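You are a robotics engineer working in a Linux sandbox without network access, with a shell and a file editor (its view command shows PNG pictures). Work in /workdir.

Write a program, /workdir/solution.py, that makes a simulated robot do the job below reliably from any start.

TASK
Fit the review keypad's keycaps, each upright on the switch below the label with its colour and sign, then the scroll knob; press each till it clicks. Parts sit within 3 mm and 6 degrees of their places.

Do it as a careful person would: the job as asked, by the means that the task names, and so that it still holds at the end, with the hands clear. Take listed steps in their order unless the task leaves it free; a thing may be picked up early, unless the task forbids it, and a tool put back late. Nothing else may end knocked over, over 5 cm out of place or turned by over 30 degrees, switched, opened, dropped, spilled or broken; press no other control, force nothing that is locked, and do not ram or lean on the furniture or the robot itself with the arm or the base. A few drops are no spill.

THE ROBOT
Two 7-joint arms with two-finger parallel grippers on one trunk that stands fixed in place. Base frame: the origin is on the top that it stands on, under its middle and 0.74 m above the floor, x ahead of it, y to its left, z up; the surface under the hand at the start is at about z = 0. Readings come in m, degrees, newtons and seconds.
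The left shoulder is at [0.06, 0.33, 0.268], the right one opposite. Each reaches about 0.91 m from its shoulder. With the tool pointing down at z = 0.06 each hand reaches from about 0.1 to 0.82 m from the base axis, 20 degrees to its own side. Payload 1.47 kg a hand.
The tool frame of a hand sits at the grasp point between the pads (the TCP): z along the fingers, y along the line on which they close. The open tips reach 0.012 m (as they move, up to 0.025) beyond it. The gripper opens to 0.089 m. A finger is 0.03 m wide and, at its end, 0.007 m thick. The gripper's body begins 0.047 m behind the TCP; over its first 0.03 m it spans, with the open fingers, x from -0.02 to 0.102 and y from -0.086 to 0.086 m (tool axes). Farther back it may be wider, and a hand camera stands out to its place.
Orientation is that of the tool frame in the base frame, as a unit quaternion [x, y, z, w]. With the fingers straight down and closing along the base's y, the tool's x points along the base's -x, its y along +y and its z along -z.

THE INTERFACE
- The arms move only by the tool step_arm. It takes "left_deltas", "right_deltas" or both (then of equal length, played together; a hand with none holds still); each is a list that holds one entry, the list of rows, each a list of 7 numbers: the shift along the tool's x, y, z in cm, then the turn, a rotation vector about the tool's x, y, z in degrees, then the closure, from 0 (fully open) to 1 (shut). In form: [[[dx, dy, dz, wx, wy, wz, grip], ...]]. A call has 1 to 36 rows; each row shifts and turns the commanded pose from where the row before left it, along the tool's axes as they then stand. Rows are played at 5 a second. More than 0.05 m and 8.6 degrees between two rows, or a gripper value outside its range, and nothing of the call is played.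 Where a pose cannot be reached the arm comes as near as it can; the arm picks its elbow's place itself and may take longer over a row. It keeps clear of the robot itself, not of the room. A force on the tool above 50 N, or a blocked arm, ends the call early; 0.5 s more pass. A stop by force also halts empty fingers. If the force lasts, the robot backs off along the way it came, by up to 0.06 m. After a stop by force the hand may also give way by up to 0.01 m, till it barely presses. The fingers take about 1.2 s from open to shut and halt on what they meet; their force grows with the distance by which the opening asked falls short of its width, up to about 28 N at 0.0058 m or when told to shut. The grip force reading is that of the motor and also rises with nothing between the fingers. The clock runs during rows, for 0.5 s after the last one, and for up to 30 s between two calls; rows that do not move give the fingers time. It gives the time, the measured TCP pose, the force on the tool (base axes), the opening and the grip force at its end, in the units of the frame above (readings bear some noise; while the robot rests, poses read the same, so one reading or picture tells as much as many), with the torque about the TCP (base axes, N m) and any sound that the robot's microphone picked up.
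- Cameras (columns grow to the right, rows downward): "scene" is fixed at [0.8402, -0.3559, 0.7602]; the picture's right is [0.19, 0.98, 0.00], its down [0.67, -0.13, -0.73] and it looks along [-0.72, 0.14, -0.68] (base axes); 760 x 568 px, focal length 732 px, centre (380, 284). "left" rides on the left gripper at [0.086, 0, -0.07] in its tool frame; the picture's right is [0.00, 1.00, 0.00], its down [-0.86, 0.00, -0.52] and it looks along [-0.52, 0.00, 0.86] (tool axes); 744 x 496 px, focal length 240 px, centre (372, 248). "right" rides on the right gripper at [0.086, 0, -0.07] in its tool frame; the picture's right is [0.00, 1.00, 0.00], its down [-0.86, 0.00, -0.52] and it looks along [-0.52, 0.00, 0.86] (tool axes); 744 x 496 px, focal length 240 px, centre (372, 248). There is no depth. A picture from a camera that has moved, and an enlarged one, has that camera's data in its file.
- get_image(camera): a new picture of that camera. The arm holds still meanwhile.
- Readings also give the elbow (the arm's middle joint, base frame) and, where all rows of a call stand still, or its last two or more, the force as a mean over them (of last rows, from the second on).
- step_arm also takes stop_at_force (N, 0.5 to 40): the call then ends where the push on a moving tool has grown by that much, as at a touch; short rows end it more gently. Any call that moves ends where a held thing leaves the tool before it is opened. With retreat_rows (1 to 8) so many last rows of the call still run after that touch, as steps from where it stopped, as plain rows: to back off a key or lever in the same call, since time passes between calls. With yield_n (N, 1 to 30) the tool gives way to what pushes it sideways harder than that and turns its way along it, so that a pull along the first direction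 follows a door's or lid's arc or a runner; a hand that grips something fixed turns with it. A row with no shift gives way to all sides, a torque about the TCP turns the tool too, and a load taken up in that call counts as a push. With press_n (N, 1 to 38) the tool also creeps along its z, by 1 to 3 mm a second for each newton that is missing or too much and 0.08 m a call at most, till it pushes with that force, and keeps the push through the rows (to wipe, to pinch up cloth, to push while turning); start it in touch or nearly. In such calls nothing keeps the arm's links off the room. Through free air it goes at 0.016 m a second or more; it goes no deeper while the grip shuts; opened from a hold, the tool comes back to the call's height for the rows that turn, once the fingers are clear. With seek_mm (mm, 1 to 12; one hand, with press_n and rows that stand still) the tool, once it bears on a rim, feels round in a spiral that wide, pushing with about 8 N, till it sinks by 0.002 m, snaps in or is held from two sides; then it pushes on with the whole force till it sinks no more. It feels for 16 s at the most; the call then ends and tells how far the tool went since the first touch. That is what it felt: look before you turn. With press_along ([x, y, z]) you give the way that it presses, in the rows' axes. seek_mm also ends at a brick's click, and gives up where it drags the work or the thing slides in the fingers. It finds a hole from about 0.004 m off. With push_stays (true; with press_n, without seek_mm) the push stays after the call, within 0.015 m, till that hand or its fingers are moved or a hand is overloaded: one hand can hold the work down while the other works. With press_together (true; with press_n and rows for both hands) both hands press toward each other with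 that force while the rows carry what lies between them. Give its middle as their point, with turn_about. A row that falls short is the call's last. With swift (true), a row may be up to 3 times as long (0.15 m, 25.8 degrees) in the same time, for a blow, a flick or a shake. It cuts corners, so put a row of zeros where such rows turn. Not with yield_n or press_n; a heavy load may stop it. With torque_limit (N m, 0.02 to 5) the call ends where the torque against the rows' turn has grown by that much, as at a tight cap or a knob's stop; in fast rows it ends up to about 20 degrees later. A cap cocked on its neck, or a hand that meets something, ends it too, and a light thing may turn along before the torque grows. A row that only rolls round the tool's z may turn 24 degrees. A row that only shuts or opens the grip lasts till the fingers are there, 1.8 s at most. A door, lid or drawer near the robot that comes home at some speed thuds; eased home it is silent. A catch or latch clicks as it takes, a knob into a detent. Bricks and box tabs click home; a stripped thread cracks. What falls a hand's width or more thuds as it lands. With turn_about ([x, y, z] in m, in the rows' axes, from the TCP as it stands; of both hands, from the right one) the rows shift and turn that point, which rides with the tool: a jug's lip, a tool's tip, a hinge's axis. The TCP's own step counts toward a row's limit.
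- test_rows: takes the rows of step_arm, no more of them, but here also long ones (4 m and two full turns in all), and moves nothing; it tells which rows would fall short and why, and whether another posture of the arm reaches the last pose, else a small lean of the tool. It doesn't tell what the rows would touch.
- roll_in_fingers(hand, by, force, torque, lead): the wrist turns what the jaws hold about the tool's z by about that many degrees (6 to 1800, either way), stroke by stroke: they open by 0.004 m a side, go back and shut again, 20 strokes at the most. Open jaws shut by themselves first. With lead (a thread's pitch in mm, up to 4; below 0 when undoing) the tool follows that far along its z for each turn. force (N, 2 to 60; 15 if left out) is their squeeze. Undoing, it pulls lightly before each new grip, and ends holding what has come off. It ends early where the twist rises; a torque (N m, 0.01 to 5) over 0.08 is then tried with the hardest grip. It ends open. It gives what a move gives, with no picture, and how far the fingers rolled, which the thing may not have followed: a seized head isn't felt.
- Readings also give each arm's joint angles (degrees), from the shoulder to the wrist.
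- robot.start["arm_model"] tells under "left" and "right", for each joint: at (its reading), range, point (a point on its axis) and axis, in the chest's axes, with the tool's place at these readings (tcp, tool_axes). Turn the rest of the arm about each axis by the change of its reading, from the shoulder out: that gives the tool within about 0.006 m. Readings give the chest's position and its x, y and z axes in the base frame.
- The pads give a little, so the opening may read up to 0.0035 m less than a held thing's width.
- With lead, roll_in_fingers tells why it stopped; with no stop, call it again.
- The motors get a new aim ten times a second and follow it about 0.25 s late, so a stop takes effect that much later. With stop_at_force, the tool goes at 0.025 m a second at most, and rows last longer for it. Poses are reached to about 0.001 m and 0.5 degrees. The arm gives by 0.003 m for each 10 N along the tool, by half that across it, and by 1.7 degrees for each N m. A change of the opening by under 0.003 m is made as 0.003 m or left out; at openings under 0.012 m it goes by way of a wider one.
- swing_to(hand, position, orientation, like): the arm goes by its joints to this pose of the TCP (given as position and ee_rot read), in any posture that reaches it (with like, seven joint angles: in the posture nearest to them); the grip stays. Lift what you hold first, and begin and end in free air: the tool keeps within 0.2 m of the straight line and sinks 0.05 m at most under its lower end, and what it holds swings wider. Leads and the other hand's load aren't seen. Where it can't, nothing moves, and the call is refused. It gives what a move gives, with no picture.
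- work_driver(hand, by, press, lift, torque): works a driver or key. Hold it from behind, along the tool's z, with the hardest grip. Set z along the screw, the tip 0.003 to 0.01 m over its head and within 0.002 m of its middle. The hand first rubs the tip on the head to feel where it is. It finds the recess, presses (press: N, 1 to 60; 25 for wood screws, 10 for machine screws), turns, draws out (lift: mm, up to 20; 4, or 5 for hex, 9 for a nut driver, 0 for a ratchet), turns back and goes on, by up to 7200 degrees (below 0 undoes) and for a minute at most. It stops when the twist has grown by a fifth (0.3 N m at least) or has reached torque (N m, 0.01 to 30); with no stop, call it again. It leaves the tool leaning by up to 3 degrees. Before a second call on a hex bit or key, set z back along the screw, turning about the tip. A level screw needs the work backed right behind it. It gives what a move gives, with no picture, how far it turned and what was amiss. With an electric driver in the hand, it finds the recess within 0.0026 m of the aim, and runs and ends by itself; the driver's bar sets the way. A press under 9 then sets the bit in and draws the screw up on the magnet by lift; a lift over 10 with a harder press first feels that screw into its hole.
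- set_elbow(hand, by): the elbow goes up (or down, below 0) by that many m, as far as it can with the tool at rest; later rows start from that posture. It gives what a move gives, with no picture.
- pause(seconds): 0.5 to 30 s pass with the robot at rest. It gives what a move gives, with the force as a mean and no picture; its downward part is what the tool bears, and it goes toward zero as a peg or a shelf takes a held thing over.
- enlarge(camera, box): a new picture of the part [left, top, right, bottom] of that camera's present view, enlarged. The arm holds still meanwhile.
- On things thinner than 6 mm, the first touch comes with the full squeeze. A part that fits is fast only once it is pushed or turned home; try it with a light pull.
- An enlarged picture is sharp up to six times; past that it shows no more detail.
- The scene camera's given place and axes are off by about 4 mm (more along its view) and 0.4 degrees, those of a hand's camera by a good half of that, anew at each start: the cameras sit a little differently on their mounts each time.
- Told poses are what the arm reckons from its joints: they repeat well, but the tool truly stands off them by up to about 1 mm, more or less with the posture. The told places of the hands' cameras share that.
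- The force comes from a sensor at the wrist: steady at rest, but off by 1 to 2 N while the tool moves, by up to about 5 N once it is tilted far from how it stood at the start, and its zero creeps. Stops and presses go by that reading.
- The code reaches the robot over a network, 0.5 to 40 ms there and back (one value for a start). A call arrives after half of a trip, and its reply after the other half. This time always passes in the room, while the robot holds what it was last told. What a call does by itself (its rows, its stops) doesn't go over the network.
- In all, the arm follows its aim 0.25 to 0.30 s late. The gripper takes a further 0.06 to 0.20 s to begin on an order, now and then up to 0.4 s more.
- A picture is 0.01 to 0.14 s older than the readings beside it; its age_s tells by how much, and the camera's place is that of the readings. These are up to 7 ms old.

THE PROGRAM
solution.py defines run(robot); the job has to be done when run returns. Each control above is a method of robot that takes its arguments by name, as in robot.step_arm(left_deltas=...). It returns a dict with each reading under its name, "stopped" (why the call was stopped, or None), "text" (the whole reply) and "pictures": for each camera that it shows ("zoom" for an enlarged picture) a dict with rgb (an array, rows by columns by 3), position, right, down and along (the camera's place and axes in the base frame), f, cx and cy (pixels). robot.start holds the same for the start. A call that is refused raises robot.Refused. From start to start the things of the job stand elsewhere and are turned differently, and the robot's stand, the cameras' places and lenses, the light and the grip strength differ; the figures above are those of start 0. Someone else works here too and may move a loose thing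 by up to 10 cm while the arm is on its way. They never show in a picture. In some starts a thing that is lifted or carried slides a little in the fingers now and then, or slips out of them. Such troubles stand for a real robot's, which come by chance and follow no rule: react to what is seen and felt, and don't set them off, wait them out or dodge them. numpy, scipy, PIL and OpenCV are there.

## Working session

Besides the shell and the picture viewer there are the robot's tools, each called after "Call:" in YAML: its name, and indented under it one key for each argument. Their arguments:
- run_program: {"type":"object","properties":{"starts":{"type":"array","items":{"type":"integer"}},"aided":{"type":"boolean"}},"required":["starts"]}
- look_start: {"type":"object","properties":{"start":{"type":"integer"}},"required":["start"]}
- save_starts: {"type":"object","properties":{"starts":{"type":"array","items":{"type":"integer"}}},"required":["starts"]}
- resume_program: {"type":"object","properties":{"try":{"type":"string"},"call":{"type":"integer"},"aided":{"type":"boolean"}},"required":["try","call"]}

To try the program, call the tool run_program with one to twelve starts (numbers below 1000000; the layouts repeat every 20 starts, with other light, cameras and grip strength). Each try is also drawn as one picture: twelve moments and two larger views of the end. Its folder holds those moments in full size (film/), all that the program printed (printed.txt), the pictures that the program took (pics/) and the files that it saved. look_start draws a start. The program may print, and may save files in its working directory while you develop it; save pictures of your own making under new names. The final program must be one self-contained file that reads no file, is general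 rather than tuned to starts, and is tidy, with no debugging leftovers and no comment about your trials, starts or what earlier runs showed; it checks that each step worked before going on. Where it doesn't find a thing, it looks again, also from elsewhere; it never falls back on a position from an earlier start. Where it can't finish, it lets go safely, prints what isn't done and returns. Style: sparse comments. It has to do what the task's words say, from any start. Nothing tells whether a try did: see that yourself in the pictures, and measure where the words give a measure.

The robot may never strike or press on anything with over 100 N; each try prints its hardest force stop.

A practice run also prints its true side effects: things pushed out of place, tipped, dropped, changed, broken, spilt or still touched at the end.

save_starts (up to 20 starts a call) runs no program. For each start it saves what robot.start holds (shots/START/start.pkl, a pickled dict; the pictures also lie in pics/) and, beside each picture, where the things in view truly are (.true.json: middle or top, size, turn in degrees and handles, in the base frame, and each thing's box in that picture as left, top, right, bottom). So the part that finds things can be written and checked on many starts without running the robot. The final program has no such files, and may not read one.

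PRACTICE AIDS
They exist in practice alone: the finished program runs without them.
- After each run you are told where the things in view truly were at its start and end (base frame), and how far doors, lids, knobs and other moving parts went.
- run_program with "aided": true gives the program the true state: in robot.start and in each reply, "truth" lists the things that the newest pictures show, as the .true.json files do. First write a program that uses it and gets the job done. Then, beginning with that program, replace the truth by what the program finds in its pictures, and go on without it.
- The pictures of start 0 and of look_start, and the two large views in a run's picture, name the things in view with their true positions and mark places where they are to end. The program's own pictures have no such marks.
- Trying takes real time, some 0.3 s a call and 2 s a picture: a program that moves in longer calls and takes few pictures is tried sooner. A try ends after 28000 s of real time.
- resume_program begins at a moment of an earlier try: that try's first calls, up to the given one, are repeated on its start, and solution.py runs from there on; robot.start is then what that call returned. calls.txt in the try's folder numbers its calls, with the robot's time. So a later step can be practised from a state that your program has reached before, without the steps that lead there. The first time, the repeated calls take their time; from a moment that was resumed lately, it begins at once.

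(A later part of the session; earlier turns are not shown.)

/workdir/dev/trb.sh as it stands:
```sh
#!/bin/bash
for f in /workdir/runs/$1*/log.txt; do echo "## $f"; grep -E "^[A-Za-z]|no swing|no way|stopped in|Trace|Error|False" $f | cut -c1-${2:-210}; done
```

Call:
run_program:
  starts: [107,111,104,112,113,114,115,116,117,118,119,120]
  aided: false

```text
start 107: the program ran to its end; ended at 608 s after 552 calls; force stops 0; side effects: none; picture: runs/025_start107/film.png
truly, at the start (base frame, m): review keypad middle [0.348, -0.038, 0.017], turned -6.0 degrees; one-star keycap middle [0.212, -0.186, 0.012], turned -81.0 degrees; two-star keycap middle [0.32, -0.267, 0.012], turned -95.0 degrees; three-star keycap middle [0.271, -0.314, 0.012], turned 3.0 degrees; four-star keycap middle [0.266, -0.226, 0.012], turned -83.0 degrees; five-star keycap middle [0.315, -0.18, 0.012], turned -92.0 degrees; remove keycap middle [0.375, -0.302, 0.012], turned -84.0 degrees; report keycap middle [0.368, -0.183, 0.012], turned -91.0 degrees; reply keycap middle [0.371, -0.243, 0.012], turned -87.0 degrees; up keycap middle [0.217, -0.273, 0.012], turned -87.0 degrees; down keycap middle [0.264, -0.183, 0.012], turned -87.0 degrees; undo keycap middle [0.323, -0.311, 0.012], turned -177.0 degrees; done keycap middle [0.214, -0.229, 0.012], turned -78.0 degrees; scroll knob middle [0.219, -0.317, 0.013], turned -87.0 degrees; mug middle [0.549, -0.04, 0.038], turned -115.0 degrees; right mouse button middle [0.46, 0.089, 0.023], slid to -0.0 (shut 0.0, open 0.001)
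truly, at the end (base frame, m): review keypad middle [0.348, -0.038, 0.017], turned -6.0 degrees; one-star keycap middle [0.281, 0.007, 0.032], turned -6.0 degrees; two-star keycap middle [0.308, 0.004, 0.032], turned -6.0 degrees; three-star keycap middle [0.336, 0.001, 0.032], turned -6.0 degrees; four-star keycap middle [0.364, -0.002, 0.032], turned -6.0 degrees; five-star keycap middle [0.392, -0.005, 0.032], turned -6.0 degrees; remove keycap middle [0.285, -0.036, 0.032], turned -6.0 degrees; report keycap middle [0.332, -0.041, 0.032], turned -6.0 degrees; reply keycap middle [0.379, -0.046, 0.032], turned -6.0 degrees; up keycap middle [0.272, -0.077, 0.032], turned -6.0 degrees; down keycap middle [0.3, -0.08, 0.032], turned -6.0 degrees; undo keycap middle [0.355, -0.086, 0.032], turned -6.0 degrees; done keycap middle [0.383, -0.089, 0.032], turned -6.0 degrees; scroll knob middle [0.426, -0.013, 0.033], turned -3.0 degrees; right mouse button middle [0.46, 0.089, 0.023], slid to -0.0 (shut 0.0, open 0.001); left mouse button middle [0.455, 0.11, 0.031], slid to -0.0 (shut 0.0, open 0.001)
truly, parts that move: right mouse button slides from 0 (shut) to 1 (open) mm: -0 at the start, -0 to -0 on the way, -0 at the end; left mouse button slides from 0 (shut) to 1 (open) mm: -0 at the start, -0 to -0 on the way, -0 at the end; scroll wheel turns from 0 (shut) to 360 (open) degrees: 0 at the start, 0 to 0 on the way, 0 at the end

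start 111: the program ran to its end; ended at 592 s after 520 calls; force stops 0; side effects: none; picture: runs/025_start111/film.png
truly, at the start (base frame, m): review keypad middle [0.209, 0.017, 0.017], turned 161.0 degrees; one-star keycap middle [0.245, -0.191, 0.012], turned -82.0 degrees; two-star keycap middle [0.352, -0.276, 0.012], turned -96.0 degrees; three-star keycap middle [0.301, -0.322, 0.012], turned 2.0 degrees; four-star keycap middle [0.298, -0.234, 0.012], turned -84.0 degrees; five-star keycap middle [0.349, -0.188, 0.012], turned -93.0 degrees; remove keycap middle [0.405, -0.312, 0.012], turned -85.0 degrees; report keycap middle [0.401, -0.192, 0.012], turned -92.0 degrees; reply keycap middle [0.403, -0.252, 0.012], turned -88.0 degrees; up keycap middle [0.248, -0.279, 0.012], turned -88.0 degrees; down keycap middle [0.297, -0.19, 0.012], turned -88.0 degrees; undo keycap middle [0.353, -0.32, 0.012], turned -178.0 degrees; done keycap middle [0.246, -0.235, 0.012], turned -79.0 degrees; scroll knob middle [0.249, -0.323, 0.013], turned -88.0 degrees; mug middle [0.549, -0.04, 0.038], turned -115.0 degrees; right mouse button middle [0.46, 0.089, 0.023], slid to -0.0 (shut 0.0, open 0.001)
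truly, at the end (base frame, m): review keypad middle [0.209, 0.017, 0.017], turned 161.0 degrees; one-star keycap middle [0.265, -0.042, 0.032], turned 160.0 degrees; two-star keycap middle [0.238, -0.033, 0.032], turned 161.0 degrees; three-star keycap middle [0.212, -0.023, 0.032], turned 161.0 degrees; four-star keycap middle [0.186, -0.014, 0.032], turned 160.0 degrees; five-star keycap middle [0.159, -0.005, 0.032], turned 161.0 degrees; remove keycap middle [0.27, 0.0, 0.032], turned 161.0 degrees; report keycap middle [0.226, 0.016, 0.032], turned 161.0 degrees; reply keycap middle [0.182, 0.032, 0.032], turned 160.0 degrees; up keycap middle [0.293, 0.037, 0.032], turned 160.0 degrees; down keycap middle [0.266, 0.046, 0.032], turned 160.0 degrees; undo keycap middle [0.213, 0.065, 0.032], turned 160.0 degrees; done keycap middle [0.187, 0.074, 0.032], turned 160.0 degrees; scroll knob middle [0.127, 0.011, 0.033], turned -18.0 degrees; keycap tray middle [0.325, -0.255, 0.004], turned -88.0 degrees; mouse back button middle [0.416, 0.129, 0.027], slid to -0.0 (shut 0.0, open 0.001)
truly, parts that move: right mouse button slides from 0 (shut) to 1 (open) mm: -0 at the start, -0 to -0 on the way, -0 at the end; desk fan vanes turns from 0 (shut) to 180 (open) degrees: 0 at the start, 0 to 0 on the way, 0 at the end; mouse back button slides from 0 (shut) to 1 (open) mm: -0 at the start, -0 to -0 on the way, -0 at the end; right arrow key slides from 0 (shut) to 1 (open) mm: -0 at the start, -0 to -0 on the way, -0 at the end
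reply: the fingers didn't shut on it

start 104: the program ran to its end; ended at 719 s after 638 calls; force stops 0; side effects: none; picture: runs/025_start104/film.png
truly, at the start (base frame, m): review keypad middle [0.207, -0.039, 0.017], turned 82.0 degrees; one-star keycap middle [0.2, -0.19, 0.012], turned -84.0 degrees; two-star keycap middle [0.305, -0.277, 0.012], turned -98.0 degrees; three-star keycap middle [0.253, -0.321, 0.012], turned 0.0 degrees; four-star keycap middle [0.253, -0.233, 0.012], turned -86.0 degrees; five-star keycap middle [0.304, -0.189, 0.012], turned -95.0 degrees; remove keycap middle [0.357, -0.315, 0.012], turned -87.0 degrees; report keycap middle [0.356, -0.195, 0.012], turned -94.0 degrees; reply keycap middle [0.357, -0.255, 0.012], turned -90.0 degrees; up keycap middle [0.201, -0.278, 0.012], turned -90.0 degrees; down keycap middle [0.252, -0.189, 0.012], turned -90.0 degrees; undo keycap middle [0.305, -0.321, 0.012], turned -180.0 degrees; done keycap middle [0.201, -0.234, 0.012], turned -81.0 degrees; scroll knob middle [0.201, -0.322, 0.013], turned -90.0 degrees; mug middle [0.549, -0.04, 0.038], turned -115.0 degrees; right mouse button middle [0.46, 0.089, 0.023], slid to -0.0 (shut 0.0, open 0.001)
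truly, at the end (base frame, m): review keypad middle [0.207, -0.039, 0.017], turned 82.0 degrees; one-star keycap middle [0.16, -0.105, 0.032], turned 81.0 degrees; two-star keycap middle [0.164, -0.077, 0.032], turned 82.0 degrees; three-star keycap middle [0.168, -0.05, 0.032], turned 82.0 degrees; four-star keycap middle [0.172, -0.022, 0.032], turned 83.0 degrees; five-star keycap middle [0.176, 0.006, 0.032], turned 83.0 degrees; remove keycap middle [0.203, -0.102, 0.032], turned 82.0 degrees; report keycap middle [0.21, -0.055, 0.032], turned 82.0 degrees; reply keycap middle [0.216, -0.009, 0.032], turned 82.0 degrees; up keycap middle [0.244, -0.117, 0.032], turned 82.0 degrees; down keycap middle [0.247, -0.089, 0.032], turned 82.0 degrees; undo keycap middle [0.255, -0.034, 0.032], turned 82.0 degrees; done keycap middle [0.259, -0.006, 0.032], turned 82.0 degrees; scroll knob middle [0.185, 0.04, 0.033], turned -8.0 degrees; keycap tray middle [0.28, -0.255, 0.004], turned -90.0 degrees; computer mouse middle [0.425, 0.106, 0.018], turned -77.0 degrees
truly, parts that move: right mouse button slides from 0 (shut) to 1 (open) mm: -0 at the start, -0 to -0 on the way, -0 at the end; left mouse button slides from 0 (shut) to 1 (open) mm: -0 at the start, -0 to -0 on the way, -0 at the end; right arrow key slides from 0 (shut) to 1 (open) mm: -0 at the start, -0 to -0 on the way, -0 at the end

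start 112: the program ran to its end; ended at 618 s after 541 calls; force stops 0; side effects: none; picture: runs/025_start112/film.png
truly, at the start (base frame, m): review keypad middle [0.306, -0.112, 0.017], turned 168.0 degrees; one-star keycap middle [0.214, -0.259, 0.012], turned -84.0 degrees; two-star keycap middle [0.317, -0.347, 0.012], turned -98.0 degrees; three-star keycap middle [0.265, -0.391, 0.012], turned 0.0 degrees; four-star keycap middle [0.266, -0.303, 0.012], turned -86.0 degrees; five-star keycap middle [0.318, -0.259, 0.012], turned -95.0 degrees; remove keycap middle [0.369, -0.385, 0.012], turned -87.0 degrees; report keycap middle [0.37, -0.265, 0.012], turned -94.0 degrees; reply keycap middle [0.37, -0.325, 0.012], turned -90.0 degrees; up keycap middle [0.213, -0.347, 0.012], turned -90.0 degrees; down keycap middle [0.266, -0.259, 0.012], turned -90.0 degrees; undo keycap middle [0.317, -0.391, 0.012], turned 180.0 degrees; done keycap middle [0.214, -0.303, 0.012], turned -81.0 degrees; scroll knob middle [0.213, -0.391, 0.013], turned -90.0 degrees; rubber stamp middle [0.32, -0.48, 0.039], turned -85.0 degrees; ink pad middle [0.454, -0.48, 0.006], turned -90.0 degrees
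truly, at the end (base frame, m): review keypad middle [0.306, -0.112, 0.017], turned 168.0 degrees; one-star keycap middle [0.369, -0.163, 0.032], turned 168.0 degrees; two-star keycap middle [0.341, -0.157, 0.032], turned 168.0 degrees; three-star keycap middle [0.314, -0.151, 0.032], turned 168.0 degrees; four-star keycap middle [0.287, -0.146, 0.032], turned 168.0 degrees; five-star keycap middle [0.259, -0.14, 0.032], turned 168.0 degrees; remove keycap middle [0.369, -0.12, 0.032], turned 168.0 degrees; report keycap middle [0.323, -0.11, 0.032], turned 168.0 degrees; reply keycap middle [0.277, -0.101, 0.032], turned 168.0 degrees; up keycap middle [0.386, -0.081, 0.032], turned 168.0 degrees; down keycap middle [0.359, -0.075, 0.032], turned 168.0 degrees; undo keycap middle [0.304, -0.064, 0.032], turned 168.0 degrees; done keycap middle [0.277, -0.058, 0.032], turned 168.0 degrees; scroll knob middle [0.226, -0.129, 0.033], turned -12.0 degrees; keycap tray middle [0.292, -0.325, 0.004], turned -90.0 degrees; highlighter middle [0.505, -0.24, 0.009], turned -75.0 degrees
truly, parts that move: right mouse button slides from 0 (shut) to 1 (open) mm: -0 at the start, -0 to -0 on the way, -0 at the end; mouse back button slides from 0 (shut) to 1 (open) mm: -0 at the start, -0 to -0 on the way, -0 at the end
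one: the fingers didn't get round it

start 113: the program ran to its end; ended at 713 s after 649 calls; force stops 0; side effects: none; picture: runs/025_start113/film.png
truly, at the start (base frame, m): review keypad middle [0.188, -0.035, 0.017], turned 114.0 degrees; one-star keycap middle [0.189, -0.24, 0.012], turned -88.0 degrees; two-star keycap middle [0.287, -0.335, 0.012], turned -102.0 degrees; three-star keycap middle [0.232, -0.376, 0.012], turned -4.0 degrees; four-star keycap middle [0.238, -0.288, 0.012], turned -90.0 degrees; five-star keycap middle [0.293, -0.247, 0.012], turned -99.0 degrees; remove keycap middle [0.336, -0.377, 0.012], turned -91.0 degrees; report keycap middle [0.345, -0.257, 0.012], turned -98.0 degrees; reply keycap middle [0.34, -0.317, 0.012], turned -94.0 degrees; up keycap middle [0.183, -0.328, 0.012], turned -94.0 degrees; down keycap middle [0.241, -0.244, 0.012], turned -94.0 degrees; undo keycap middle [0.284, -0.379, 0.012], turned 176.0 degrees; done keycap middle [0.186, -0.284, 0.012], turned -85.0 degrees; scroll knob middle [0.18, -0.372, 0.013], turned -94.0 degrees; desk fan vanes middle [0.637, -0.594, 0.265], turned to 0.0 degrees (shut 0.0, open 180.0); ink pad middle [0.404, -0.48, 0.006], turned -90.0 degrees
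truly, at the end (base frame, m): review keypad middle [0.188, -0.035, 0.017], turned 114.0 degrees; one-star keycap middle [0.184, -0.116, 0.032], turned 113.0 degrees; two-star keycap middle [0.172, -0.09, 0.032], turned 114.0 degrees; three-star keycap middle [0.161, -0.065, 0.032], turned 114.0 degrees; four-star keycap middle [0.15, -0.039, 0.032], turned 114.0 degrees; five-star keycap middle [0.138, -0.013, 0.032], turned 114.0 degrees; remove keycap middle [0.218, -0.091, 0.032], turned 114.0 degrees; report keycap middle [0.199, -0.048, 0.032], turned 114.0 degrees; reply keycap middle [0.18, -0.005, 0.032], turned 113.0 degrees; up keycap middle [0.26, -0.082, 0.032], turned 114.0 degrees; down keycap middle [0.249, -0.056, 0.032], turned 114.0 degrees; undo keycap middle [0.227, -0.005, 0.032], turned 113.0 degrees; done keycap middle [0.215, 0.02, 0.032], turned 113.0 degrees; scroll knob middle [0.128, 0.02, 0.033], turned -27.0 degrees; mouse back button middle [0.366, 0.079, 0.027], slid to -0.0 (shut 0.0, open 0.001); computer mouse middle [0.375, 0.056, 0.018], turned -77.0 degrees
truly, parts that move: desk fan vanes turns from 0 (shut) to 180 (open) degrees: 0 at the start, 0 to 0 on the way, 0 at the end; letter f key slides from 0 (shut) to 1 (open) mm: -0 at the start, -0 to -0 on the way, -0 at the end; letter d key slides from 0 (shut) to 1 (open) mm: -0 at the start, -0 to -0 on the way, -0 at the end; mouse back button slides from 0 (shut) to 1 (open) mm: -0 at the start, -0 to -0 on the way, -0 at the end; mouse forward button slides from 0 (shut) to 1 (open) mm: -0 at the start, -0 to -0 on the way, -0 at the end; right mouse button slides from 0 (shut) to 1 (open) mm: -0 at the start, -0 to -0 on the way, -0 at the end; right arrow key slides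 from 0 (shut) to 1 (open) mm: -0 at the start, -0 to -0 on the way, -0 at the end

start 114: the program ran to its end; ended at 549 s after 500 calls; force stops 0; side effects: none; picture: runs/025_start114/film.png
truly, at the start (base frame, m): review keypad middle [0.3, -0.039, 0.017], turned -173.0 degrees; one-star keycap middle [0.245, -0.187, 0.012], turned -80.0 degrees; two-star keycap middle [0.355, -0.268, 0.012], turned -94.0 degrees; three-star keycap middle [0.306, -0.315, 0.012], turned 4.0 degrees; four-star keycap middle [0.3, -0.228, 0.012], turned -82.0 degrees; five-star keycap middle [0.349, -0.18, 0.012], turned -91.0 degrees; remove keycap middle [0.409, -0.303, 0.012], turned -83.0 degrees; report keycap middle [0.401, -0.183, 0.012], turned -90.0 degrees; reply keycap middle [0.405, -0.243, 0.012], turned -86.0 degrees; up keycap middle [0.251, -0.275, 0.012], turned -86.0 degrees; down keycap middle [0.297, -0.184, 0.012], turned -86.0 degrees; undo keycap middle [0.357, -0.312, 0.012], turned -176.0 degrees; done keycap middle [0.248, -0.231, 0.012], turned -77.0 degrees; scroll knob middle [0.254, -0.319, 0.013], turned -86.0 degrees; rubber stamp middle [0.32, -0.43, 0.039], turned -85.0 degrees; mug middle [0.549, -0.04, 0.038], turned -115.0 degrees
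truly, at the end (base frame, m): review keypad middle [0.3, -0.039, 0.017], turned -173.0 degrees; one-star keycap middle [0.376, -0.066, 0.032], turned -173.0 degrees; two-star keycap middle [0.348, -0.07, 0.032], turned -173.0 degrees; three-star keycap middle [0.321, -0.073, 0.032], turned -173.0 degrees; four-star keycap middle [0.293, -0.077, 0.032], turned -173.0 degrees; five-star keycap middle [0.265, -0.08, 0.032], turned -173.0 degrees; remove keycap middle [0.362, -0.026, 0.032], turned -173.0 degrees; report keycap middle [0.315, -0.032, 0.032], turned -173.0 degrees; reply keycap middle [0.269, -0.038, 0.032], turned -173.0 degrees; up keycap middle [0.366, 0.017, 0.032], turned -173.0 degrees; down keycap middle [0.338, 0.013, 0.032], turned -173.0 degrees; undo keycap middle [0.282, 0.006, 0.032], turned -173.0 degrees; done keycap middle [0.255, 0.003, 0.032], turned -173.0 degrees; scroll knob middle [0.23, -0.081, 0.033], turned -34.0 degrees; right mouse button middle [0.46, 0.089, 0.023], slid to -0.0 (shut 0.0, open 0.001); left mouse button middle [0.455, 0.11, 0.031], slid to -0.0 (shut 0.0, open 0.001)
truly, parts that move: right mouse button slides from 0 (shut) to 1 (open) mm: -0 at the start, -0 to -0 on the way, -0 at the end; left mouse button slides from 0 (shut) to 1 (open) mm: -0 at the start, -0 to -0 on the way, -0 at the end

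start 115: the program ran to its end; ended at 566 s after 506 calls; force stops 0; side effects: none; picture: runs/025_start115/film.png
truly, at the start (base frame, m): review keypad middle [0.199, -0.122, 0.017], turned -73.0 degrees; one-star keycap middle [0.241, -0.304, 0.012], turned -81.0 degrees; two-star keycap middle [0.35, -0.387, 0.012], turned -95.0 degrees; three-star keycap middle [0.3, -0.433, 0.012], turned 3.0 degrees; four-star keycap middle [0.296, -0.345, 0.012], turned -83.0 degrees; five-star keycap middle [0.345, -0.299, 0.012], turned -92.0 degrees; remove keycap middle [0.403, -0.422, 0.012], turned -84.0 degrees; report keycap middle [0.398, -0.302, 0.012], turned -91.0 degrees; reply keycap middle [0.4, -0.362, 0.012], turned -87.0 degrees; up keycap middle [0.246, -0.392, 0.012], turned -87.0 degrees; down keycap middle [0.293, -0.301, 0.012], turned -87.0 degrees; undo keycap middle [0.352, -0.431, 0.012], turned -177.0 degrees; done keycap middle [0.244, -0.348, 0.012], turned -78.0 degrees; scroll knob middle [0.248, -0.436, 0.013], turned -87.0 degrees; left mouse button middle [0.455, 0.01, 0.031], slid to -0.0 (shut 0.0, open 0.001); right mouse button middle [0.46, -0.011, 0.023], slid to -0.0 (shut 0.0, open 0.001)
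truly, at the end (base frame, m): review keypad middle [0.199, -0.122, 0.017], turned -73.0 degrees; one-star keycap middle [0.214, -0.042, 0.032], turned -73.0 degrees; two-star keycap middle [0.222, -0.069, 0.032], turned -72.0 degrees; three-star keycap middle [0.23, -0.096, 0.032], turned -73.0 degrees; four-star keycap middle [0.238, -0.123, 0.032], turned -73.0 degrees; five-star keycap middle [0.247, -0.15, 0.032], turned -73.0 degrees; remove keycap middle [0.176, -0.063, 0.032], turned -73.0 degrees; report keycap middle [0.19, -0.108, 0.032], turned -73.0 degrees; reply keycap middle [0.204, -0.153, 0.032], turned -73.0 degrees; up keycap middle [0.133, -0.067, 0.032], turned -73.0 degrees; down keycap middle [0.142, -0.094, 0.032], turned -73.0 degrees; undo keycap middle [0.158, -0.147, 0.032], turned -73.0 degrees; done keycap middle [0.166, -0.174, 0.032], turned -74.0 degrees; scroll knob middle [0.253, -0.184, 0.033], turned -25.0 degrees; computer mouse middle [0.425, 0.006, 0.018], turned -77.0 degrees; left mouse button middle [0.455, 0.01, 0.031], slid to -0.0 (shut 0.0, open 0.001)
truly, parts that move: left mouse button slides from 0 (shut) to 1 (open) mm: -0 at the start, -0 to -0 on the way, -0 at the end; right mouse button slides from 0 (shut) to 1 (open) mm: -0 at the start, -0 to -0 on the way, -0 at the end; letter z key slides from 0 (shut) to 1 (open) mm: -0 at the start, -0 to -0 on the way, -0 at the end; left shift key slides from 0 (shut) to 1 (open) mm: -0 at the start, -0 to -0 on the way, -0 at the end; control key slides from 0 (shut) to 1 (open) mm: -0 at the start, -0 to -0 on the way, -0 at the end; right arrow key slides from 0 (shut) to 1 (open) mm: -0 at the start, -0 to -0 on the way, -0 at the end

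start 116: the program ran to its end; ended at 560 s after 516 calls; force stops 0; side effects: none; picture: runs/025_start116/film.png
truly, at the start (base frame, m): review keypad middle [0.228, -0.017, 0.017], turned -177.0 degrees; one-star keycap middle [0.251, -0.2, 0.012], turned -82.0 degrees; two-star keycap middle [0.358, -0.284, 0.012], turned -96.0 degrees; three-star keycap middle [0.307, -0.33, 0.012], turned 2.0 degrees; four-star keycap middle [0.304, -0.242, 0.012], turned -84.0 degrees; five-star keycap middle [0.354, -0.196, 0.012], turned -93.0 degrees; remove keycap middle [0.411, -0.32, 0.012], turned -85.0 degrees; report keycap middle [0.407, -0.201, 0.012], turned -92.0 degrees; reply keycap middle [0.409, -0.261, 0.012], turned -88.0 degrees; up keycap middle [0.254, -0.288, 0.012], turned -88.0 degrees; down keycap middle [0.303, -0.198, 0.012], turned -88.0 degrees; undo keycap middle [0.359, -0.328, 0.012], turned -178.0 degrees; done keycap middle [0.252, -0.244, 0.012], turned -79.0 degrees; scroll knob middle [0.255, -0.332, 0.013], turned -88.0 degrees; mug middle [0.549, -0.04, 0.038], turned -115.0 degrees; right mouse button middle [0.46, 0.089, 0.023], slid to -0.0 (shut 0.0, open 0.001)
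truly, at the end (base frame, m): review keypad middle [0.228, -0.018, 0.017], turned -177.0 degrees; one-star keycap middle [0.302, -0.051, 0.032], turned -177.0 degrees; two-star keycap middle [0.274, -0.052, 0.032], turned -177.0 degrees; three-star keycap middle [0.246, -0.054, 0.032], turned -177.0 degrees; four-star keycap middle [0.218, -0.055, 0.032], turned -177.0 degrees; five-star keycap middle [0.19, -0.057, 0.032], turned -177.0 degrees; remove keycap middle [0.29, -0.009, 0.032], turned -177.0 degrees; report keycap middle [0.243, -0.012, 0.032], turned -177.0 degrees; reply keycap middle [0.197, -0.014, 0.032], turned -177.0 degrees; up keycap middle [0.297, 0.033, 0.032], turned -177.0 degrees; down keycap middle [0.269, 0.032, 0.032], turned -177.0 degrees; undo keycap middle [0.213, 0.029, 0.032], turned -177.0 degrees; done keycap middle [0.185, 0.027, 0.032], turned -177.0 degrees; scroll knob middle [0.155, -0.055, 0.033], turned 5.0 degrees; keycap tray middle [0.331, -0.263, 0.004], turned -88.0 degrees; computer mouse middle [0.425, 0.106, 0.018], turned -77.0 degrees
truly, parts that move: right mouse button slides from 0 (shut) to 1 (open) mm: -0 at the start, -0 to -0 on the way, -0 at the end; desk fan vanes turns from 0 (shut) to 180 (open) degrees: 0 at the start, 0 to 0 on the way, 0 at the end; left mouse button slides from 0 (shut) to 1 (open) mm: -0 at the start, -0 to -0 on the way, -0 at the end; right arrow key slides from 0 (shut) to 1 (open) mm: -0 at the start, -0 to -0 on the way, -0 at the end

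start 117: the program ran to its end; ended at 612 s after 535 calls; force stops 0; side effects: none; picture: runs/025_start117/film.png
truly, at the start (base frame, m): review keypad middle [0.255, -0.103, 0.017], turned -7.0 degrees; one-star keycap middle [0.211, -0.251, 0.012], turned -84.0 degrees; two-star keycap middle [0.314, -0.34, 0.012], turned -98.0 degrees; three-star keycap middle [0.262, -0.384, 0.012], turned 0.0 degrees; four-star keycap middle [0.262, -0.296, 0.012], turned -86.0 degrees; five-star keycap middle [0.315, -0.252, 0.012], turned -95.0 degrees; remove keycap middle [0.366, -0.378, 0.012], turned -87.0 degrees; report keycap middle [0.367, -0.258, 0.012], turned -94.0 degrees; reply keycap middle [0.366, -0.318, 0.012], turned -90.0 degrees; up keycap middle [0.21, -0.339, 0.012], turned -90.0 degrees; down keycap middle [0.263, -0.252, 0.012], turned -90.0 degrees; undo keycap middle [0.314, -0.384, 0.012], turned 180.0 degrees; done keycap middle [0.21, -0.295, 0.012], turned -81.0 degrees; scroll knob middle [0.21, -0.383, 0.013], turned -90.0 degrees; rubber stamp middle [0.32, -0.48, 0.039], turned -85.0 degrees; ink pad middle [0.454, -0.48, 0.006], turned -90.0 degrees
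truly, at the end (base frame, m): review keypad middle [0.255, -0.103, 0.017], turned -7.0 degrees; one-star keycap middle [0.188, -0.057, 0.032], turned -7.0 degrees; two-star keycap middle [0.216, -0.06, 0.032], turned -6.0 degrees; three-star keycap middle [0.244, -0.064, 0.032], turned -7.0 degrees; four-star keycap middle [0.272, -0.067, 0.032], turned -7.0 degrees; five-star keycap middle [0.299, -0.071, 0.032], turned -7.0 degrees; remove keycap middle [0.192, -0.1, 0.032], turned -7.0 degrees; report keycap middle [0.239, -0.106, 0.032], turned -7.0 degrees; reply keycap middle [0.285, -0.111, 0.032], turned -7.0 degrees; up keycap middle [0.178, -0.14, 0.032], turned -7.0 degrees; down keycap middle [0.206, -0.144, 0.032], turned -7.0 degrees; undo keycap middle [0.261, -0.151, 0.032], turned -7.0 degrees; done keycap middle [0.289, -0.154, 0.032], turned -8.0 degrees; scroll knob middle [0.334, -0.079, 0.033], turned -143.0 degrees; computer mouse middle [0.425, 0.056, 0.018], turned -77.0 degrees; right mouse button middle [0.46, 0.039, 0.023], slid to -0.0 (shut 0.0, open 0.001)
truly, parts that move: right mouse button slides from 0 (shut) to 1 (open) mm: -0 at the start, -0 to -0 on the way, -0 at the end; left mouse button slides from 0 (shut) to 1 (open) mm: -0 at the start, -0 to -0 on the way, -0 at the end
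two: it isn't where it was

start 118: the program ran to its end; ended at 595 s after 525 calls; force stops 0; side effects: none; picture: runs/025_start118/film.png
truly, at the start (base frame, m): review keypad middle [0.233, -0.05, 0.017], turned 6.0 degrees; one-star keycap middle [0.256, -0.197, 0.012], turned -80.0 degrees; two-star keycap middle [0.366, -0.278, 0.012], turned -94.0 degrees; three-star keycap middle [0.317, -0.325, 0.012], turned 4.0 degrees; four-star keycap middle [0.311, -0.238, 0.012], turned -82.0 degrees; five-star keycap middle [0.36, -0.19, 0.012], turned -91.0 degrees; remove keycap middle [0.42, -0.313, 0.012], turned -83.0 degrees; report keycap middle [0.412, -0.193, 0.012], turned -90.0 degrees; reply keycap middle [0.416, -0.253, 0.012], turned -86.0 degrees; up keycap middle [0.262, -0.285, 0.012], turned -86.0 degrees; down keycap middle [0.308, -0.194, 0.012], turned -86.0 degrees; undo keycap middle [0.369, -0.322, 0.012], turned -176.0 degrees; done keycap middle [0.259, -0.241, 0.012], turned -77.0 degrees; scroll knob middle [0.265, -0.329, 0.013], turned -86.0 degrees; rubber stamp middle [0.32, -0.43, 0.039], turned -85.0 degrees; mug middle [0.549, -0.04, 0.038], turned -115.0 degrees
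truly, at the end (base frame, m): review keypad middle [0.233, -0.05, 0.017], turned 6.0 degrees; one-star keycap middle [0.158, -0.02, 0.032], turned 6.0 degrees; two-star keycap middle [0.186, -0.017, 0.032], turned 6.0 degrees; three-star keycap middle [0.214, -0.015, 0.032], turned 6.0 degrees; four-star keycap middle [0.242, -0.012, 0.032], turned 6.0 degrees; five-star keycap middle [0.27, -0.009, 0.032], turned 6.0 degrees; remove keycap middle [0.171, -0.061, 0.032], turned 5.0 degrees; report keycap middle [0.218, -0.057, 0.032], turned 6.0 degrees; reply keycap middle [0.265, -0.052, 0.032], turned 5.0 degrees; up keycap middle [0.166, -0.104, 0.032], turned 5.0 degrees; down keycap middle [0.194, -0.101, 0.032], turned 5.0 degrees; undo keycap middle [0.25, -0.096, 0.032], turned 6.0 degrees; done keycap middle [0.278, -0.093, 0.032], turned 6.0 degrees; scroll knob middle [0.305, -0.01, 0.033], turned -36.0 degrees; mouse back button middle [0.416, 0.129, 0.027], slid to -0.0 (shut 0.0, open 0.001); computer mouse middle [0.425, 0.106, 0.018], turned -77.0 degrees
truly, parts that move: mouse back button slides from 0 (shut) to 1 (open) mm: -0 at the start, -0 to -0 on the way, -0 at the end
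remove: it isn't where it was

start 119: the program ran to its end; ended at 636 s after 581 calls; force stops 0; side effects: none; picture: runs/025_start119/film.png
truly, at the start (base frame, m): review keypad middle [0.261, -0.019, 0.017], turned 89.0 degrees; one-star keycap middle [0.226, -0.176, 0.012], turned -87.0 degrees; two-star keycap middle [0.325, -0.27, 0.012], turned -101.0 degrees; three-star keycap middle [0.271, -0.311, 0.012], turned -3.0 degrees; four-star keycap middle [0.276, -0.223, 0.012], turned -89.0 degrees; five-star keycap middle [0.33, -0.182, 0.012], turned -98.0 degrees; remove keycap middle [0.375, -0.31, 0.012], turned -90.0 degrees; report keycap middle [0.382, -0.191, 0.012], turned -97.0 degrees; reply keycap middle [0.378, -0.251, 0.012], turned -93.0 degrees; up keycap middle [0.221, -0.264, 0.012], turned -93.0 degrees; down keycap middle [0.278, -0.179, 0.012], turned -93.0 degrees; undo keycap middle [0.323, -0.314, 0.012], turned 177.0 degrees; done keycap middle [0.224, -0.22, 0.012], turned -84.0 degrees; scroll knob middle [0.219, -0.308, 0.013], turned -93.0 degrees; rubber stamp middle [0.32, -0.43, 0.039], turned -85.0 degrees; desk fan vanes middle [0.687, -0.545, 0.265], turned to 0.0 degrees (shut 0.0, open 180.0)
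truly, at the end (base frame, m): review keypad middle [0.261, -0.019, 0.017], turned 89.0 degrees; one-star keycap middle [0.223, -0.091, 0.032], turned 89.0 degrees; two-star keycap middle [0.223, -0.063, 0.032], turned 89.0 degrees; three-star keycap middle [0.223, -0.035, 0.032], turned 89.0 degrees; four-star keycap middle [0.224, -0.007, 0.032], turned 89.0 degrees; five-star keycap middle [0.224, 0.021, 0.032], turned 89.0 degrees; remove keycap middle [0.265, -0.082, 0.032], turned 89.0 degrees; report keycap middle [0.265, -0.035, 0.032], turned 89.0 degrees; reply keycap middle [0.266, 0.012, 0.032], turned 89.0 degrees; up keycap middle [0.307, -0.092, 0.032], turned 89.0 degrees; down keycap middle [0.307, -0.064, 0.032], turned 89.0 degrees; undo keycap middle [0.308, -0.008, 0.032], turned 90.0 degrees; done keycap middle [0.308, 0.02, 0.032], turned 89.0 degrees; scroll knob middle [0.228, 0.056, 0.033], turned -49.0 degrees; computer mouse middle [0.425, 0.106, 0.018], turned -77.0 degrees; right mouse button middle [0.46, 0.089, 0.023], slid to -0.0 (shut 0.0, open 0.001)
truly, parts that move: desk fan vanes turns from 0 (shut) to 180 (open) degrees: 0 at the start, 0 to 0 on the way, 0 at the end; right mouse button slides from 0 (shut) to 1 (open) mm: -0 at the start, -0 to -0 on the way, -0 at the end; left mouse button slides from 0 (shut) to 1 (open) mm: -0 at the start, -0 to -0 on the way, -0 at the end; right arrow key slides from 0 (shut) to 1 (open) mm: -0 at the start, -0 to -0 on the way, -0 at the end

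start 120: the program ran to its end; ended at 616 s after 535 calls; force stops 0; side effects: none; picture: runs/025_start120/film.png
truly, at the start (base frame, m): review keypad middle [0.196, -0.027, 0.017], turned 169.0 degrees; one-star keycap middle [0.253, -0.178, 0.012], turned -86.0 degrees; two-star keycap middle [0.355, -0.269, 0.012], turned -100.0 degrees; three-star keycap middle [0.301, -0.311, 0.012], turned -2.0 degrees; four-star keycap middle [0.304, -0.223, 0.012], turned -88.0 degrees; five-star keycap middle [0.357, -0.181, 0.012], turned -97.0 degrees; remove keycap middle [0.405, -0.308, 0.012], turned -89.0 degrees; report keycap middle [0.409, -0.188, 0.012], turned -96.0 degrees; reply keycap middle [0.407, -0.248, 0.012], turned -92.0 degrees; up keycap middle [0.251, -0.266, 0.012], turned -92.0 degrees; down keycap middle [0.305, -0.179, 0.012], turned -92.0 degrees; undo keycap middle [0.353, -0.313, 0.012], turned 178.0 degrees; done keycap middle [0.252, -0.222, 0.012], turned -83.0 degrees; scroll knob middle [0.249, -0.31, 0.013], turned -92.0 degrees; rubber stamp middle [0.32, -0.43, 0.039], turned -85.0 degrees; ink pad middle [0.454, -0.43, 0.006], turned -90.0 degrees
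truly, at the end (base frame, m): review keypad middle [0.196, -0.027, 0.017], turned 169.0 degrees; one-star keycap middle [0.26, -0.077, 0.032], turned 169.0 degrees; two-star keycap middle [0.232, -0.072, 0.032], turned 170.0 degrees; three-star keycap middle [0.205, -0.066, 0.032], turned 170.0 degrees; four-star keycap middle [0.177, -0.061, 0.032], turned 169.0 degrees; five-star keycap middle [0.15, -0.056, 0.032], turned 169.0 degrees; remove keycap middle [0.259, -0.034, 0.032], turned 169.0 degrees; report keycap middle [0.213, -0.025, 0.032], turned 169.0 degrees; reply keycap middle [0.167, -0.016, 0.032], turned 169.0 degrees; up keycap middle [0.276, 0.006, 0.032], turned 169.0 degrees; down keycap middle [0.248, 0.011, 0.032], turned 169.0 degrees; undo keycap middle [0.193, 0.022, 0.032], turned 170.0 degrees; done keycap middle [0.166, 0.027, 0.032], turned 169.0 degrees; scroll knob middle [0.116, -0.045, 0.033], turned -13.0 degrees; keycap tray middle [0.325, -0.246, 0.004], turned -91.0 degrees; note sheet middle [0.352, 0.319, 0.009], its own corners [[0.335, 0.211, 0.003], [0.452, 0.276, 0.012], [0.369, 0.427, 0.012], [0.252, 0.361, 0.001]], 100% lying open
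truly, parts that move: mouse back button slides from 0 (shut) to 1 (open) mm: -0 at the start, -0 to -0 on the way, -0 at the end
two: it isn't where it was
```

```bash
cd /workdir && dev/trb.sh 025 170; for s in 112 120 111; do echo "#### $s"; grep -n -B7 -A12 -E "^[a-z]+: " runs/025_start$s/log.txt | cut -c1-190; done
```

```text
## /workdir/runs/025_start104/log.txt
[1137| 480]    no swing [ -30.  -25.   50.  160. -151.  -41.   76.] [ -39.  -26.   93.  132. -146.  -51.  -50.]
[1150| 488]    no swing [ -30.  -25.   50.  160. -151.  -41.   76.] [ 25. -15.   0. 129.   0.  66.  11.]
[1154| 488]    no way [ 25. -15.   0. 129.   0.  66.  11.] right hand would fall short: row 4, 5 (row 4: the arm would meet the robot's body; short by 0.092 m and 63.0 de
[1156| 489]    no swing [ -30.  -25.   50.  160. -151.  -41. -105.] [ 25. -15.   0. 129.   0.  66.  11.]
[1162| 493]    no swing [ -30.  -25.   50.  160. -151.  -41. -105.] [ 26. -15.  -1. 129.  -0.  66. -47.]
[1165| 493]    no way [ 26. -15.  -1. 129.  -0.  66. -47.] right hand would fall short: row 4, 5 (row 4: joint 2, 7 at its end (1 is at the shoulder); short by 0.024 m an
[1177| 501]    no way [ 87. -19. -42. 159. 159. -38. 144.] right hand would fall short: row 3, 4, 5, 6, 7 (row 3: joint 5, 7 at its end (1 is at the shoulder); short by 0
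[1281| 552]    no swing [ -31.  -25.   38.  163. -156.  -40. -104.] [  -0.   49.   98.  104.  132.  -87. -156.]
[1290| 559]    no swing [ -31.  -25.   38.  163. -156.  -40. -104.] [  25.  -15.    0.  129.    0.   66. -126.]
[1293| 559]    no way [  25.  -15.    0.  129.    0.   66. -126.] right hand would fall short: row 5 (row 5: joint 2, 4 at its end (1 is at the shoulder); short by 0.053 
[1296| 560]    no swing [ -32.  -25.   39.  163. -156.  -40.   75.] [  25.  -15.    0.  129.    0.   66. -126.]
[1303| 565]    no swing [ -32.  -25.   39.  163. -156.  -40.   75.] [ 23. -15.   2. 129.   0.  66. -26.]
[1307| 565]    no way [ 23. -15.   2. 129.   0.  66. -26.] right hand would fall short: row 4, 5 (row 4: the arm would meet the robot's body; short by 0.086 m and 59.0 de
[1413| 615]    no way [ 46. -25. -31. 164. 160. -39. -12.] right hand would fall short: row 3, 4, 5, 6, 7 (row 3: the arm would meet the robot's body; short by 0.147 m an
[1421| 620]    no way [ 46. -25. -30. 165. 160. -39.  78.] right hand would fall short: row 4, 5, 6, 7 (row 4: joint 5, 7 at its end (1 is at the shoulder); short by 0.05
[1433| 627]    no way [  43.  -24.  -28.  165.  161.  -38. -103.] right hand would fall short: row 5, 6, 7 (row 5: joint 6, 7 at its end (1 is at the shoulder); short by 
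[1440| 632]    no way [  50.  -26.  -33.  165.  158.  -40. -143.] right hand would fall short: row 5, 6, 7 (row 5: joint 6, 7 at its end (1 is at the shoulder); short by 
[1451| 637]    no swing [ -96.   22.  110.  155.  157.  -47. -145.] [  47.  -43.  -22.  146.  165.  -75. -145.]
[1458| 643]    no swing [ -96.   22.  110.  155.  157.  -47. -145.] [  25.  -16.    0.  129.   -0.   66. -143.]
[1487| 662]    stop/heard: stopped in row 8 (right hand): the force on the tool changed by as much as was asked; the commanded pose now lies on the row's line, as far alo
## /workdir/runs/025_start107/log.txt
[ 889| 372]    no swing [-90.  28. 112. 154. 141. -44.  50.] [  1.  58.  82.  97. 122. -79. -81.]
[ 901| 379]    no swing [-90.  28. 112. 154. 141. -44.  50.] [ 24. -15.   1. 129.   0.  66. -14.]
[1143| 498]    no swing [-96.  26. 131. 161. 150. -41. -31.] [-16.  55.  83. 111. 122. -73. -86.]
[1153| 506]    no swing [-96.  26. 131. 161. 150. -41. -31.] [ 24. -15.   1. 129.   0.  66. -58.]
[1156| 506]    no way [ 24. -15.   1. 129.   0.  66. -58.] right hand would fall short: row 4, 5 (row 4: joint 2, 7 at its end (1 is at the shoulder); short by 0.036 m an
[1158| 506]    no swing [ -37.  -23.   45.  160. -155.  -39.   72.] [ 24. -15.   1. 129.   0.  66. -58.]
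[1164| 511]    no swing [ -37.  -23.   45.  160. -155.  -39.   72.] [ 25. -15.   0. 129.   0.  66.   7.]
[1167| 511]    no way [ 25. -15.   0. 129.   0.  66.   7.] right hand would fall short: row 4, 5 (row 4: the arm would meet the robot's body; short by 0.08 m and 55.0 deg
[1259| 554]    no swing [ -51.  -24.   42.  162. -155.  -40.   14.] [ -78.  -18.  119.  124. -159.  -48. -147.]
[1271| 563]    no swing [ -51.  -24.   42.  162. -155.  -40.   14.] [ 25. -15.  -0. 129.   0.  67. -69.]
[1274| 563]    no way [ 25. -15.  -0. 129.   0.  67. -69.] right hand would fall short: row 4, 5 (row 4: the arm would meet the robot's body; short by 0.055 m and 38.0 de
## /workdir/runs/025_start111/log.txt
reply: the fingers didn't shut on it
[1333| 584]    sits knob False [0.52 0.87]
## /workdir/runs/025_start112/log.txt
[ 935| 393]    no swing [-84.  29. 127. 161. 145. -43. -21.] [-26.  11.  72. 132. 165. -46.  68.]
[ 946| 401]    no swing [-84.  29. 127. 161. 145. -43. -21.] [ 23. -15.   2. 129.   0.  66.  27.]
one: the fingers didn't get round it
[1176| 522]    stop/heard: stopped in row 8 (right hand): the force on the tool changed by as much as was asked; the commanded pose now lies on the row's line, as far alo
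[1364| 609]    sits knob False [0.49 0.8 ]
## /workdir/runs/025_start113/log.txt
[ 627| 224]    no way [  76.  -24.  -74.  150.  144.  -42. -145.] right hand would fall short: row 4, 5, 6, 7 (row 4: joint 6, 7 at its end (1 is at the shoulder); short 
[1177| 484]    no swing [ 53. -24. -23. 165. 165. -38. 129.] [ 48. -40. -14. 147. 171. -73. 125.]
[1194| 495]    no swing [ 53. -24. -23. 165. 165. -38. 129.] [ 49. -40. -14. 147. 170. -73. 127.]
[1196| 495]    no way [ 49. -40. -14. 147. 170. -73. 127.] right hand would fall short: row 1, 2, 3, 5 (row 1: joint 5, 7 at its end (1 is at the shoulder); short by 0.02
[1233| 516]    stop/heard: stopped in row 8 (right hand): the force on the tool changed by as much as was asked; the commanded pose now lies on the row's line, as far alo
[1339| 565]    no swing [ -81.   36.   96.  154.  147.  -57. -128.] [  7.  52.  94. 111. 127. -80.   3.]
[1351| 573]    no swing [ -81.   36.   96.  154.  147.  -57. -128.] [ 24. -15.   1. 129.   0.  66. -59.]
[1364| 580]    stop/heard: stopped in row 6 (right hand): the force on the tool changed by as much as was asked; the commanded pose now lies on the row's line, as far alo
[1387| 589]    stop/heard: stopped in row 8 (right hand): the force on the tool changed by as much as was asked; the commanded pose now lies on the row's line, as far alo
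[1526| 663]    stop/heard: stopped in row 8 (right hand): the force on the tool changed by as much as was asked; the commanded pose now lies on the row's line, as far alo
## /workdir/runs/025_start114/log.txt
## /workdir/runs/025_start115/log.txt
[ 948| 388]    no way [ 48. -18. -54. 155. 155. -38. -79.] right hand would fall short: row 5, 6, 7 (row 5: joint 5, 7 at its end (1 is at the shoulder); short by 0.055 m
[ 952| 390]    no swing [ -81.  -17.   52.  155. -158.  -38. -141.] [ 40. -36. -36. 139. 158. -72. -76.]
## /workdir/runs/025_start116/log.txt
[1331| 552]    sits knob False [0.56 0.8 ]
## /workdir/runs/025_start117/log.txt
two: it isn't where it was
[ 882| 352]    no swing [-82.  28. 128. 161. 146. -43. -20.] [-14.  46.  89. 127. 127. -65. -68.]
[1084| 449]    no way [ -54.  -26.   38.  164. -156.  -39. -128.] right hand would fall short: row 1 (row 1: the arm would meet the robot's body; short by 0.015 m and 0.0
[1127| 471]    stop/heard: stopped in row 8 (right hand): the force on the tool changed by as much as was asked; the commanded pose now lies on the row's line, as far alo
## /workdir/runs/025_start118/log.txt
remove: it isn't where it was
[ 560| 197]    stop/heard: stopped in row 8 (right hand): the force on the tool changed by as much as was asked; the commanded pose now lies on the row's line, as far alo
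## /workdir/runs/025_start119/log.txt
[1141| 487]    no swing [ -41.  -25.   49.  160. -151.  -40. -104.] [  7.  46.  84.  90. 134. -86.   3.]
[1149| 493]    no swing [ -41.  -25.   49.  160. -151.  -40. -104.] [ 24. -16.   1. 129.   0.  66. -43.]
[1160| 500]    no way [ 56. -74. -50. 181. -50.  74. 150.] right hand would fall short: row 1 (row 1: joint 4 at its end (1 is at the shoulder); short by 0.01 m and 0.0 d
[1263| 549]    no way [ 62. -23. -42. 161. 156. -39.  -4.] right hand would fall short: row 5, 6, 7 (row 5: joint 1, 7 at its end (1 is at the shoulder); short by 0.09 m 
[1272| 553]    no way [ 62. -23. -42. 161. 156. -39. -48.] right hand would fall short: row 5, 6, 7 (row 5: joint 6, 7 at its end (1 is at the shoulder); short by 0.049 m
[1281| 557]    no way [ 64. -23. -43. 161. 155. -40. -91.] right hand would fall short: row 5, 6, 7 (row 5: joint 6, 7 at its end (1 is at the shoulder); short by 0.069 m
[1297| 564]    no way [ 61. -22. -41. 161. 157. -39.  86.] right hand would fall short: row 4, 5, 6, 7 (row 4: joint 5, 7 at its end (1 is at the shoulder); short by 0.04
[1332| 584]    stop/heard: stopped in row 8 (right hand): the force on the tool changed by as much as was asked; the commanded pose now lies on the row's line, as far alo
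## /workdir/runs/025_start120/log.txt
two: it isn't where it was
[1314| 563]    no swing [ -67.  -24.   58.  157. -149.  -41. -125.] [-41.  12. 106. 116. 168. -67.  80.]
[1400| 607]    sits knob False [0.45 0.78]
#### 112
159-[ 921| 386]    press 8 [-0.15 -0.03  1.33] F [-1.7  0.5  8.8] J [-12.  19.  61. 135. 153. -39.  81.]
160-[ 926| 388]    stop/heard: None snap [ 286.4 -145.8   64.1] open 0.0 ['mount', 'press_home', 'press']
161-[ 926| 388]    press 16 [0.26 0.   0.23] F [-2.6 -2.1 14.9]
162-[ 931| 390] == mount one try 0
163-[ 932| 390]   route yaw -84 -> 168 [-84.  29. 127. 161. 145. -43. -21.]
164-[ 935| 393]    no swing [-84.  29. 127. 161. 145. -43. -21.] [-26.  11.  72. 132. 165. -46.  68.]
165-[ 946| 401]    no swing [-84.  29. 127. 161. 145. -43. -21.] [ 23. -15.   2. 129.   0.  66.  27.]
166:one: the fingers didn't get round it
167-[ 974| 419]    pad #85 [-0.03 -0.18 -0.02 -0.    0.11 -0.02] 1.00
168-[ 974| 419] keypad [ 306.33 -111.26   20.  ] yaw 167.9 tilt [0. 0.]
169-[ 980| 422]   tile #86 [ 0.21 -0.26  0.02] one:0.98 up:0.97 done:0.96 knob:0.98
170-[ 980| 422]   at one [ 214.18 -258.04   21.8 ] yaw -84.2 tilt [0.18 0.08]
171-[ 980| 422] == mount done try 0
172-[ 983| 422]   route yaw -81 -> 168 [ 66. -24. -41. 162. 154. -40. -51.]
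173-[1003| 435]   taken [ 213.55 -303.47   20.42] yaw -81.1 tilt [0. 0.] [0.99 0.87] open 0.022 J [ 65. -25. -41. 163. 154. -40. -51.]
174-[1015| 439]    held #88 [-0.63 -0.11 13.39] d [-0.59  0.11 -0.61 -0.35 -0.21  0.22] [0.94 0.83]
175-[1017| 439]    pad #89 [-0.27 -0.06 -0.29  0.15 -0.05 -0.06] 0.92
176-[1024| 443]    held #90 [-0.79 -0.12 13.58] d [-0.17  0.01 -0.19 -0.23  0.56  0.09] [0.94 0.92]
177-[1025| 443]    pad #91 [-0.35  0.29  0.29 -0.01  0.09  0.11] 0.99
178-[1033| 447]    settled [-0.12 -0.23  0.14 -0.03 -0.11  0.04]
#### 120
83-[ 544| 197]    held #49 [ 0.46 -0.1  12.85] d [-0.04 -0.   -0.04 -0.01  0.06  0.  ] [0.95 0.9 ]
84-[ 544| 197]   IN five [ 0.05  0.25 -1.05 -0.03  0.19 -0.11]
85-[ 557| 204]    press 8 [ 0.26 -0.43  1.49] F [ 1.1 -0.8  7.2] J [ 31.  14.  47. 135. 162. -37. 103.]
86-[ 562| 206]    stop/heard: None snap [150.  -55.7  64.4] open 0.0 ['mount', 'press_home', 'press']
87-[ 562| 206]    press 16 [-0.18  0.05  0.29] F [ 0.7 -2.4 15.8]
88-[ 567| 209] == mount two try 0
89-[ 568| 209]   route yaw -100 -> 169 [-50.  23.  74. 134. 147. -44. -32.]
90:two: it isn't where it was
91-[ 593| 222]    pad #51 [ 0.05 -0.38 -0.13  0.09 -0.07  0.06] 1.00
92-[ 593| 222] keypad [196.55 -25.84  20.  ] yaw 169.0 tilt [0. 0.]
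93-[ 608| 230]   tile #52 [ 0.35 -0.27  0.02] two:0.97 three:0.95 four:0.92 up:0.98 down:0.98 undo:0.96 done:0.89
94-[ 608| 230]   at two [ 411.27 -216.58   18.66] yaw -99.8 tilt [0.61 0.34]
95-[ 608| 230] == mount undo try 0
96-[ 611| 230]   route yaw -2 -> -11 [ -62.   24.   78.  136.  145.  -44. -136.]
97-[ 634| 245]   taken [ 353.59 -312.86   20.11] yaw 178.1 tilt [0. 0.] [0.98 0.95] open 0.022 J [ -62.   25.   79.  136.  144.  -45. -135.]
98-[ 645| 250]    held #54 [-0.23 -0.08 12.42] d [ 0.33 -0.08  0.07 -0.05 -0.28  0.25] [0.97 0.98]
99-[ 646| 250]    pad #55 [ 0.06  0.09 -0.11 -0.04  0.03  0.1 ] 0.91
100-[ 653| 253]    held #56 [-0.68 -0.07 12.83] d [ 0.45  0.01 -0.41 -0.16 -0.23 -0.11] [0.97 0.97]
101-[ 654| 253]    pad #57 [-0.13 -0.16  0.08 -0.01 -0.02 -0.08] 0.95
102-[ 668| 260]    settled [ 0.06  0.33  0.05 -0.07  0.21 -0.38]
#### 111
36-[ 192|  66]   IN report [-0.2   0.3  -1.35  0.01  0.07 -0.11]
37-[ 207|  74]    press 8 [-0.54 -1.31  1.82] F [ 0.7 -1.5  5.6] J [ 19.   2.  45. 146.  -3.  32.  86.]
38-[ 212|  76]    press 16 [-0.5  -1.28  1.62] F [-0.3 -2.  14.4]
39-[ 217|  77]    stop/heard: None snap [226.5  17.6  64.3] open 0.0 ['mount', 'press_home', 'press']
40-[ 217|  77]    press 24 [-0.58 -1.08  0.32] F [-2.  -3.5 24.4]
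41-[ 222|  80] == mount reply try 0
42-[ 223|  80]   route yaw 92 -> -20 [ -4.  -8.  18. 153.   3.  35. -81.]
43:reply: the fingers didn't shut on it
44-[ 267| 101]    pad #30 [-0.06  0.01  0.04  0.15  0.14  0.07] 1.00
45-[ 267| 101] keypad [209.19  18.49  20.  ] yaw 160.5 tilt [0. 0.]
46-[ 275| 104]   tile #31 [ 0.4  -0.25  0.02] two:0.97 five:0.92 remove:0.97 reply:0.93 undo:0.97
47-[ 275| 104]   at reply [ 402.01 -199.33   21.38] yaw -88.2 tilt [0.43 0.6 ]
48-[ 275| 104] == mount remove try 0
49-[ 280| 104]   route yaw -85 -> 161 [  0.  -9.   3. 154.   0.  35.  88.]
50-[ 316| 120]   taken [ 405.55 -311.01   19.47] yaw -85.0 tilt [0. 0.] [0.97 0.97] open 0.022 J [ -2.  -9.   6. 153.   1.  36.  87.]
51-[ 342| 128]    held #33 [ 0.83 -0.09 12.15] d [ 0.27  0.09 -0.12  0.09  0.21 -0.23] [0.87 0.98]
52-[ 344| 128]    pad #34 [ 0.01  0.21 -0.26 -0.01  0.06 -0.01] 1.00
53-[ 354| 130]    held #35 [ 0.75 -0.1  12.23] d [-0.09  0.   -0.08 -0.07  0.12  0.  ] [0.9 1. ]
54-[ 356| 130]    pad #36 [ 0.02 -0.1  -0.02 -0.01 -0.04 -0.04] 1.00
55-[ 375| 137]    settled [ 0.64 -0.4  -0.53  0.34 -0.17 -0.17]
```

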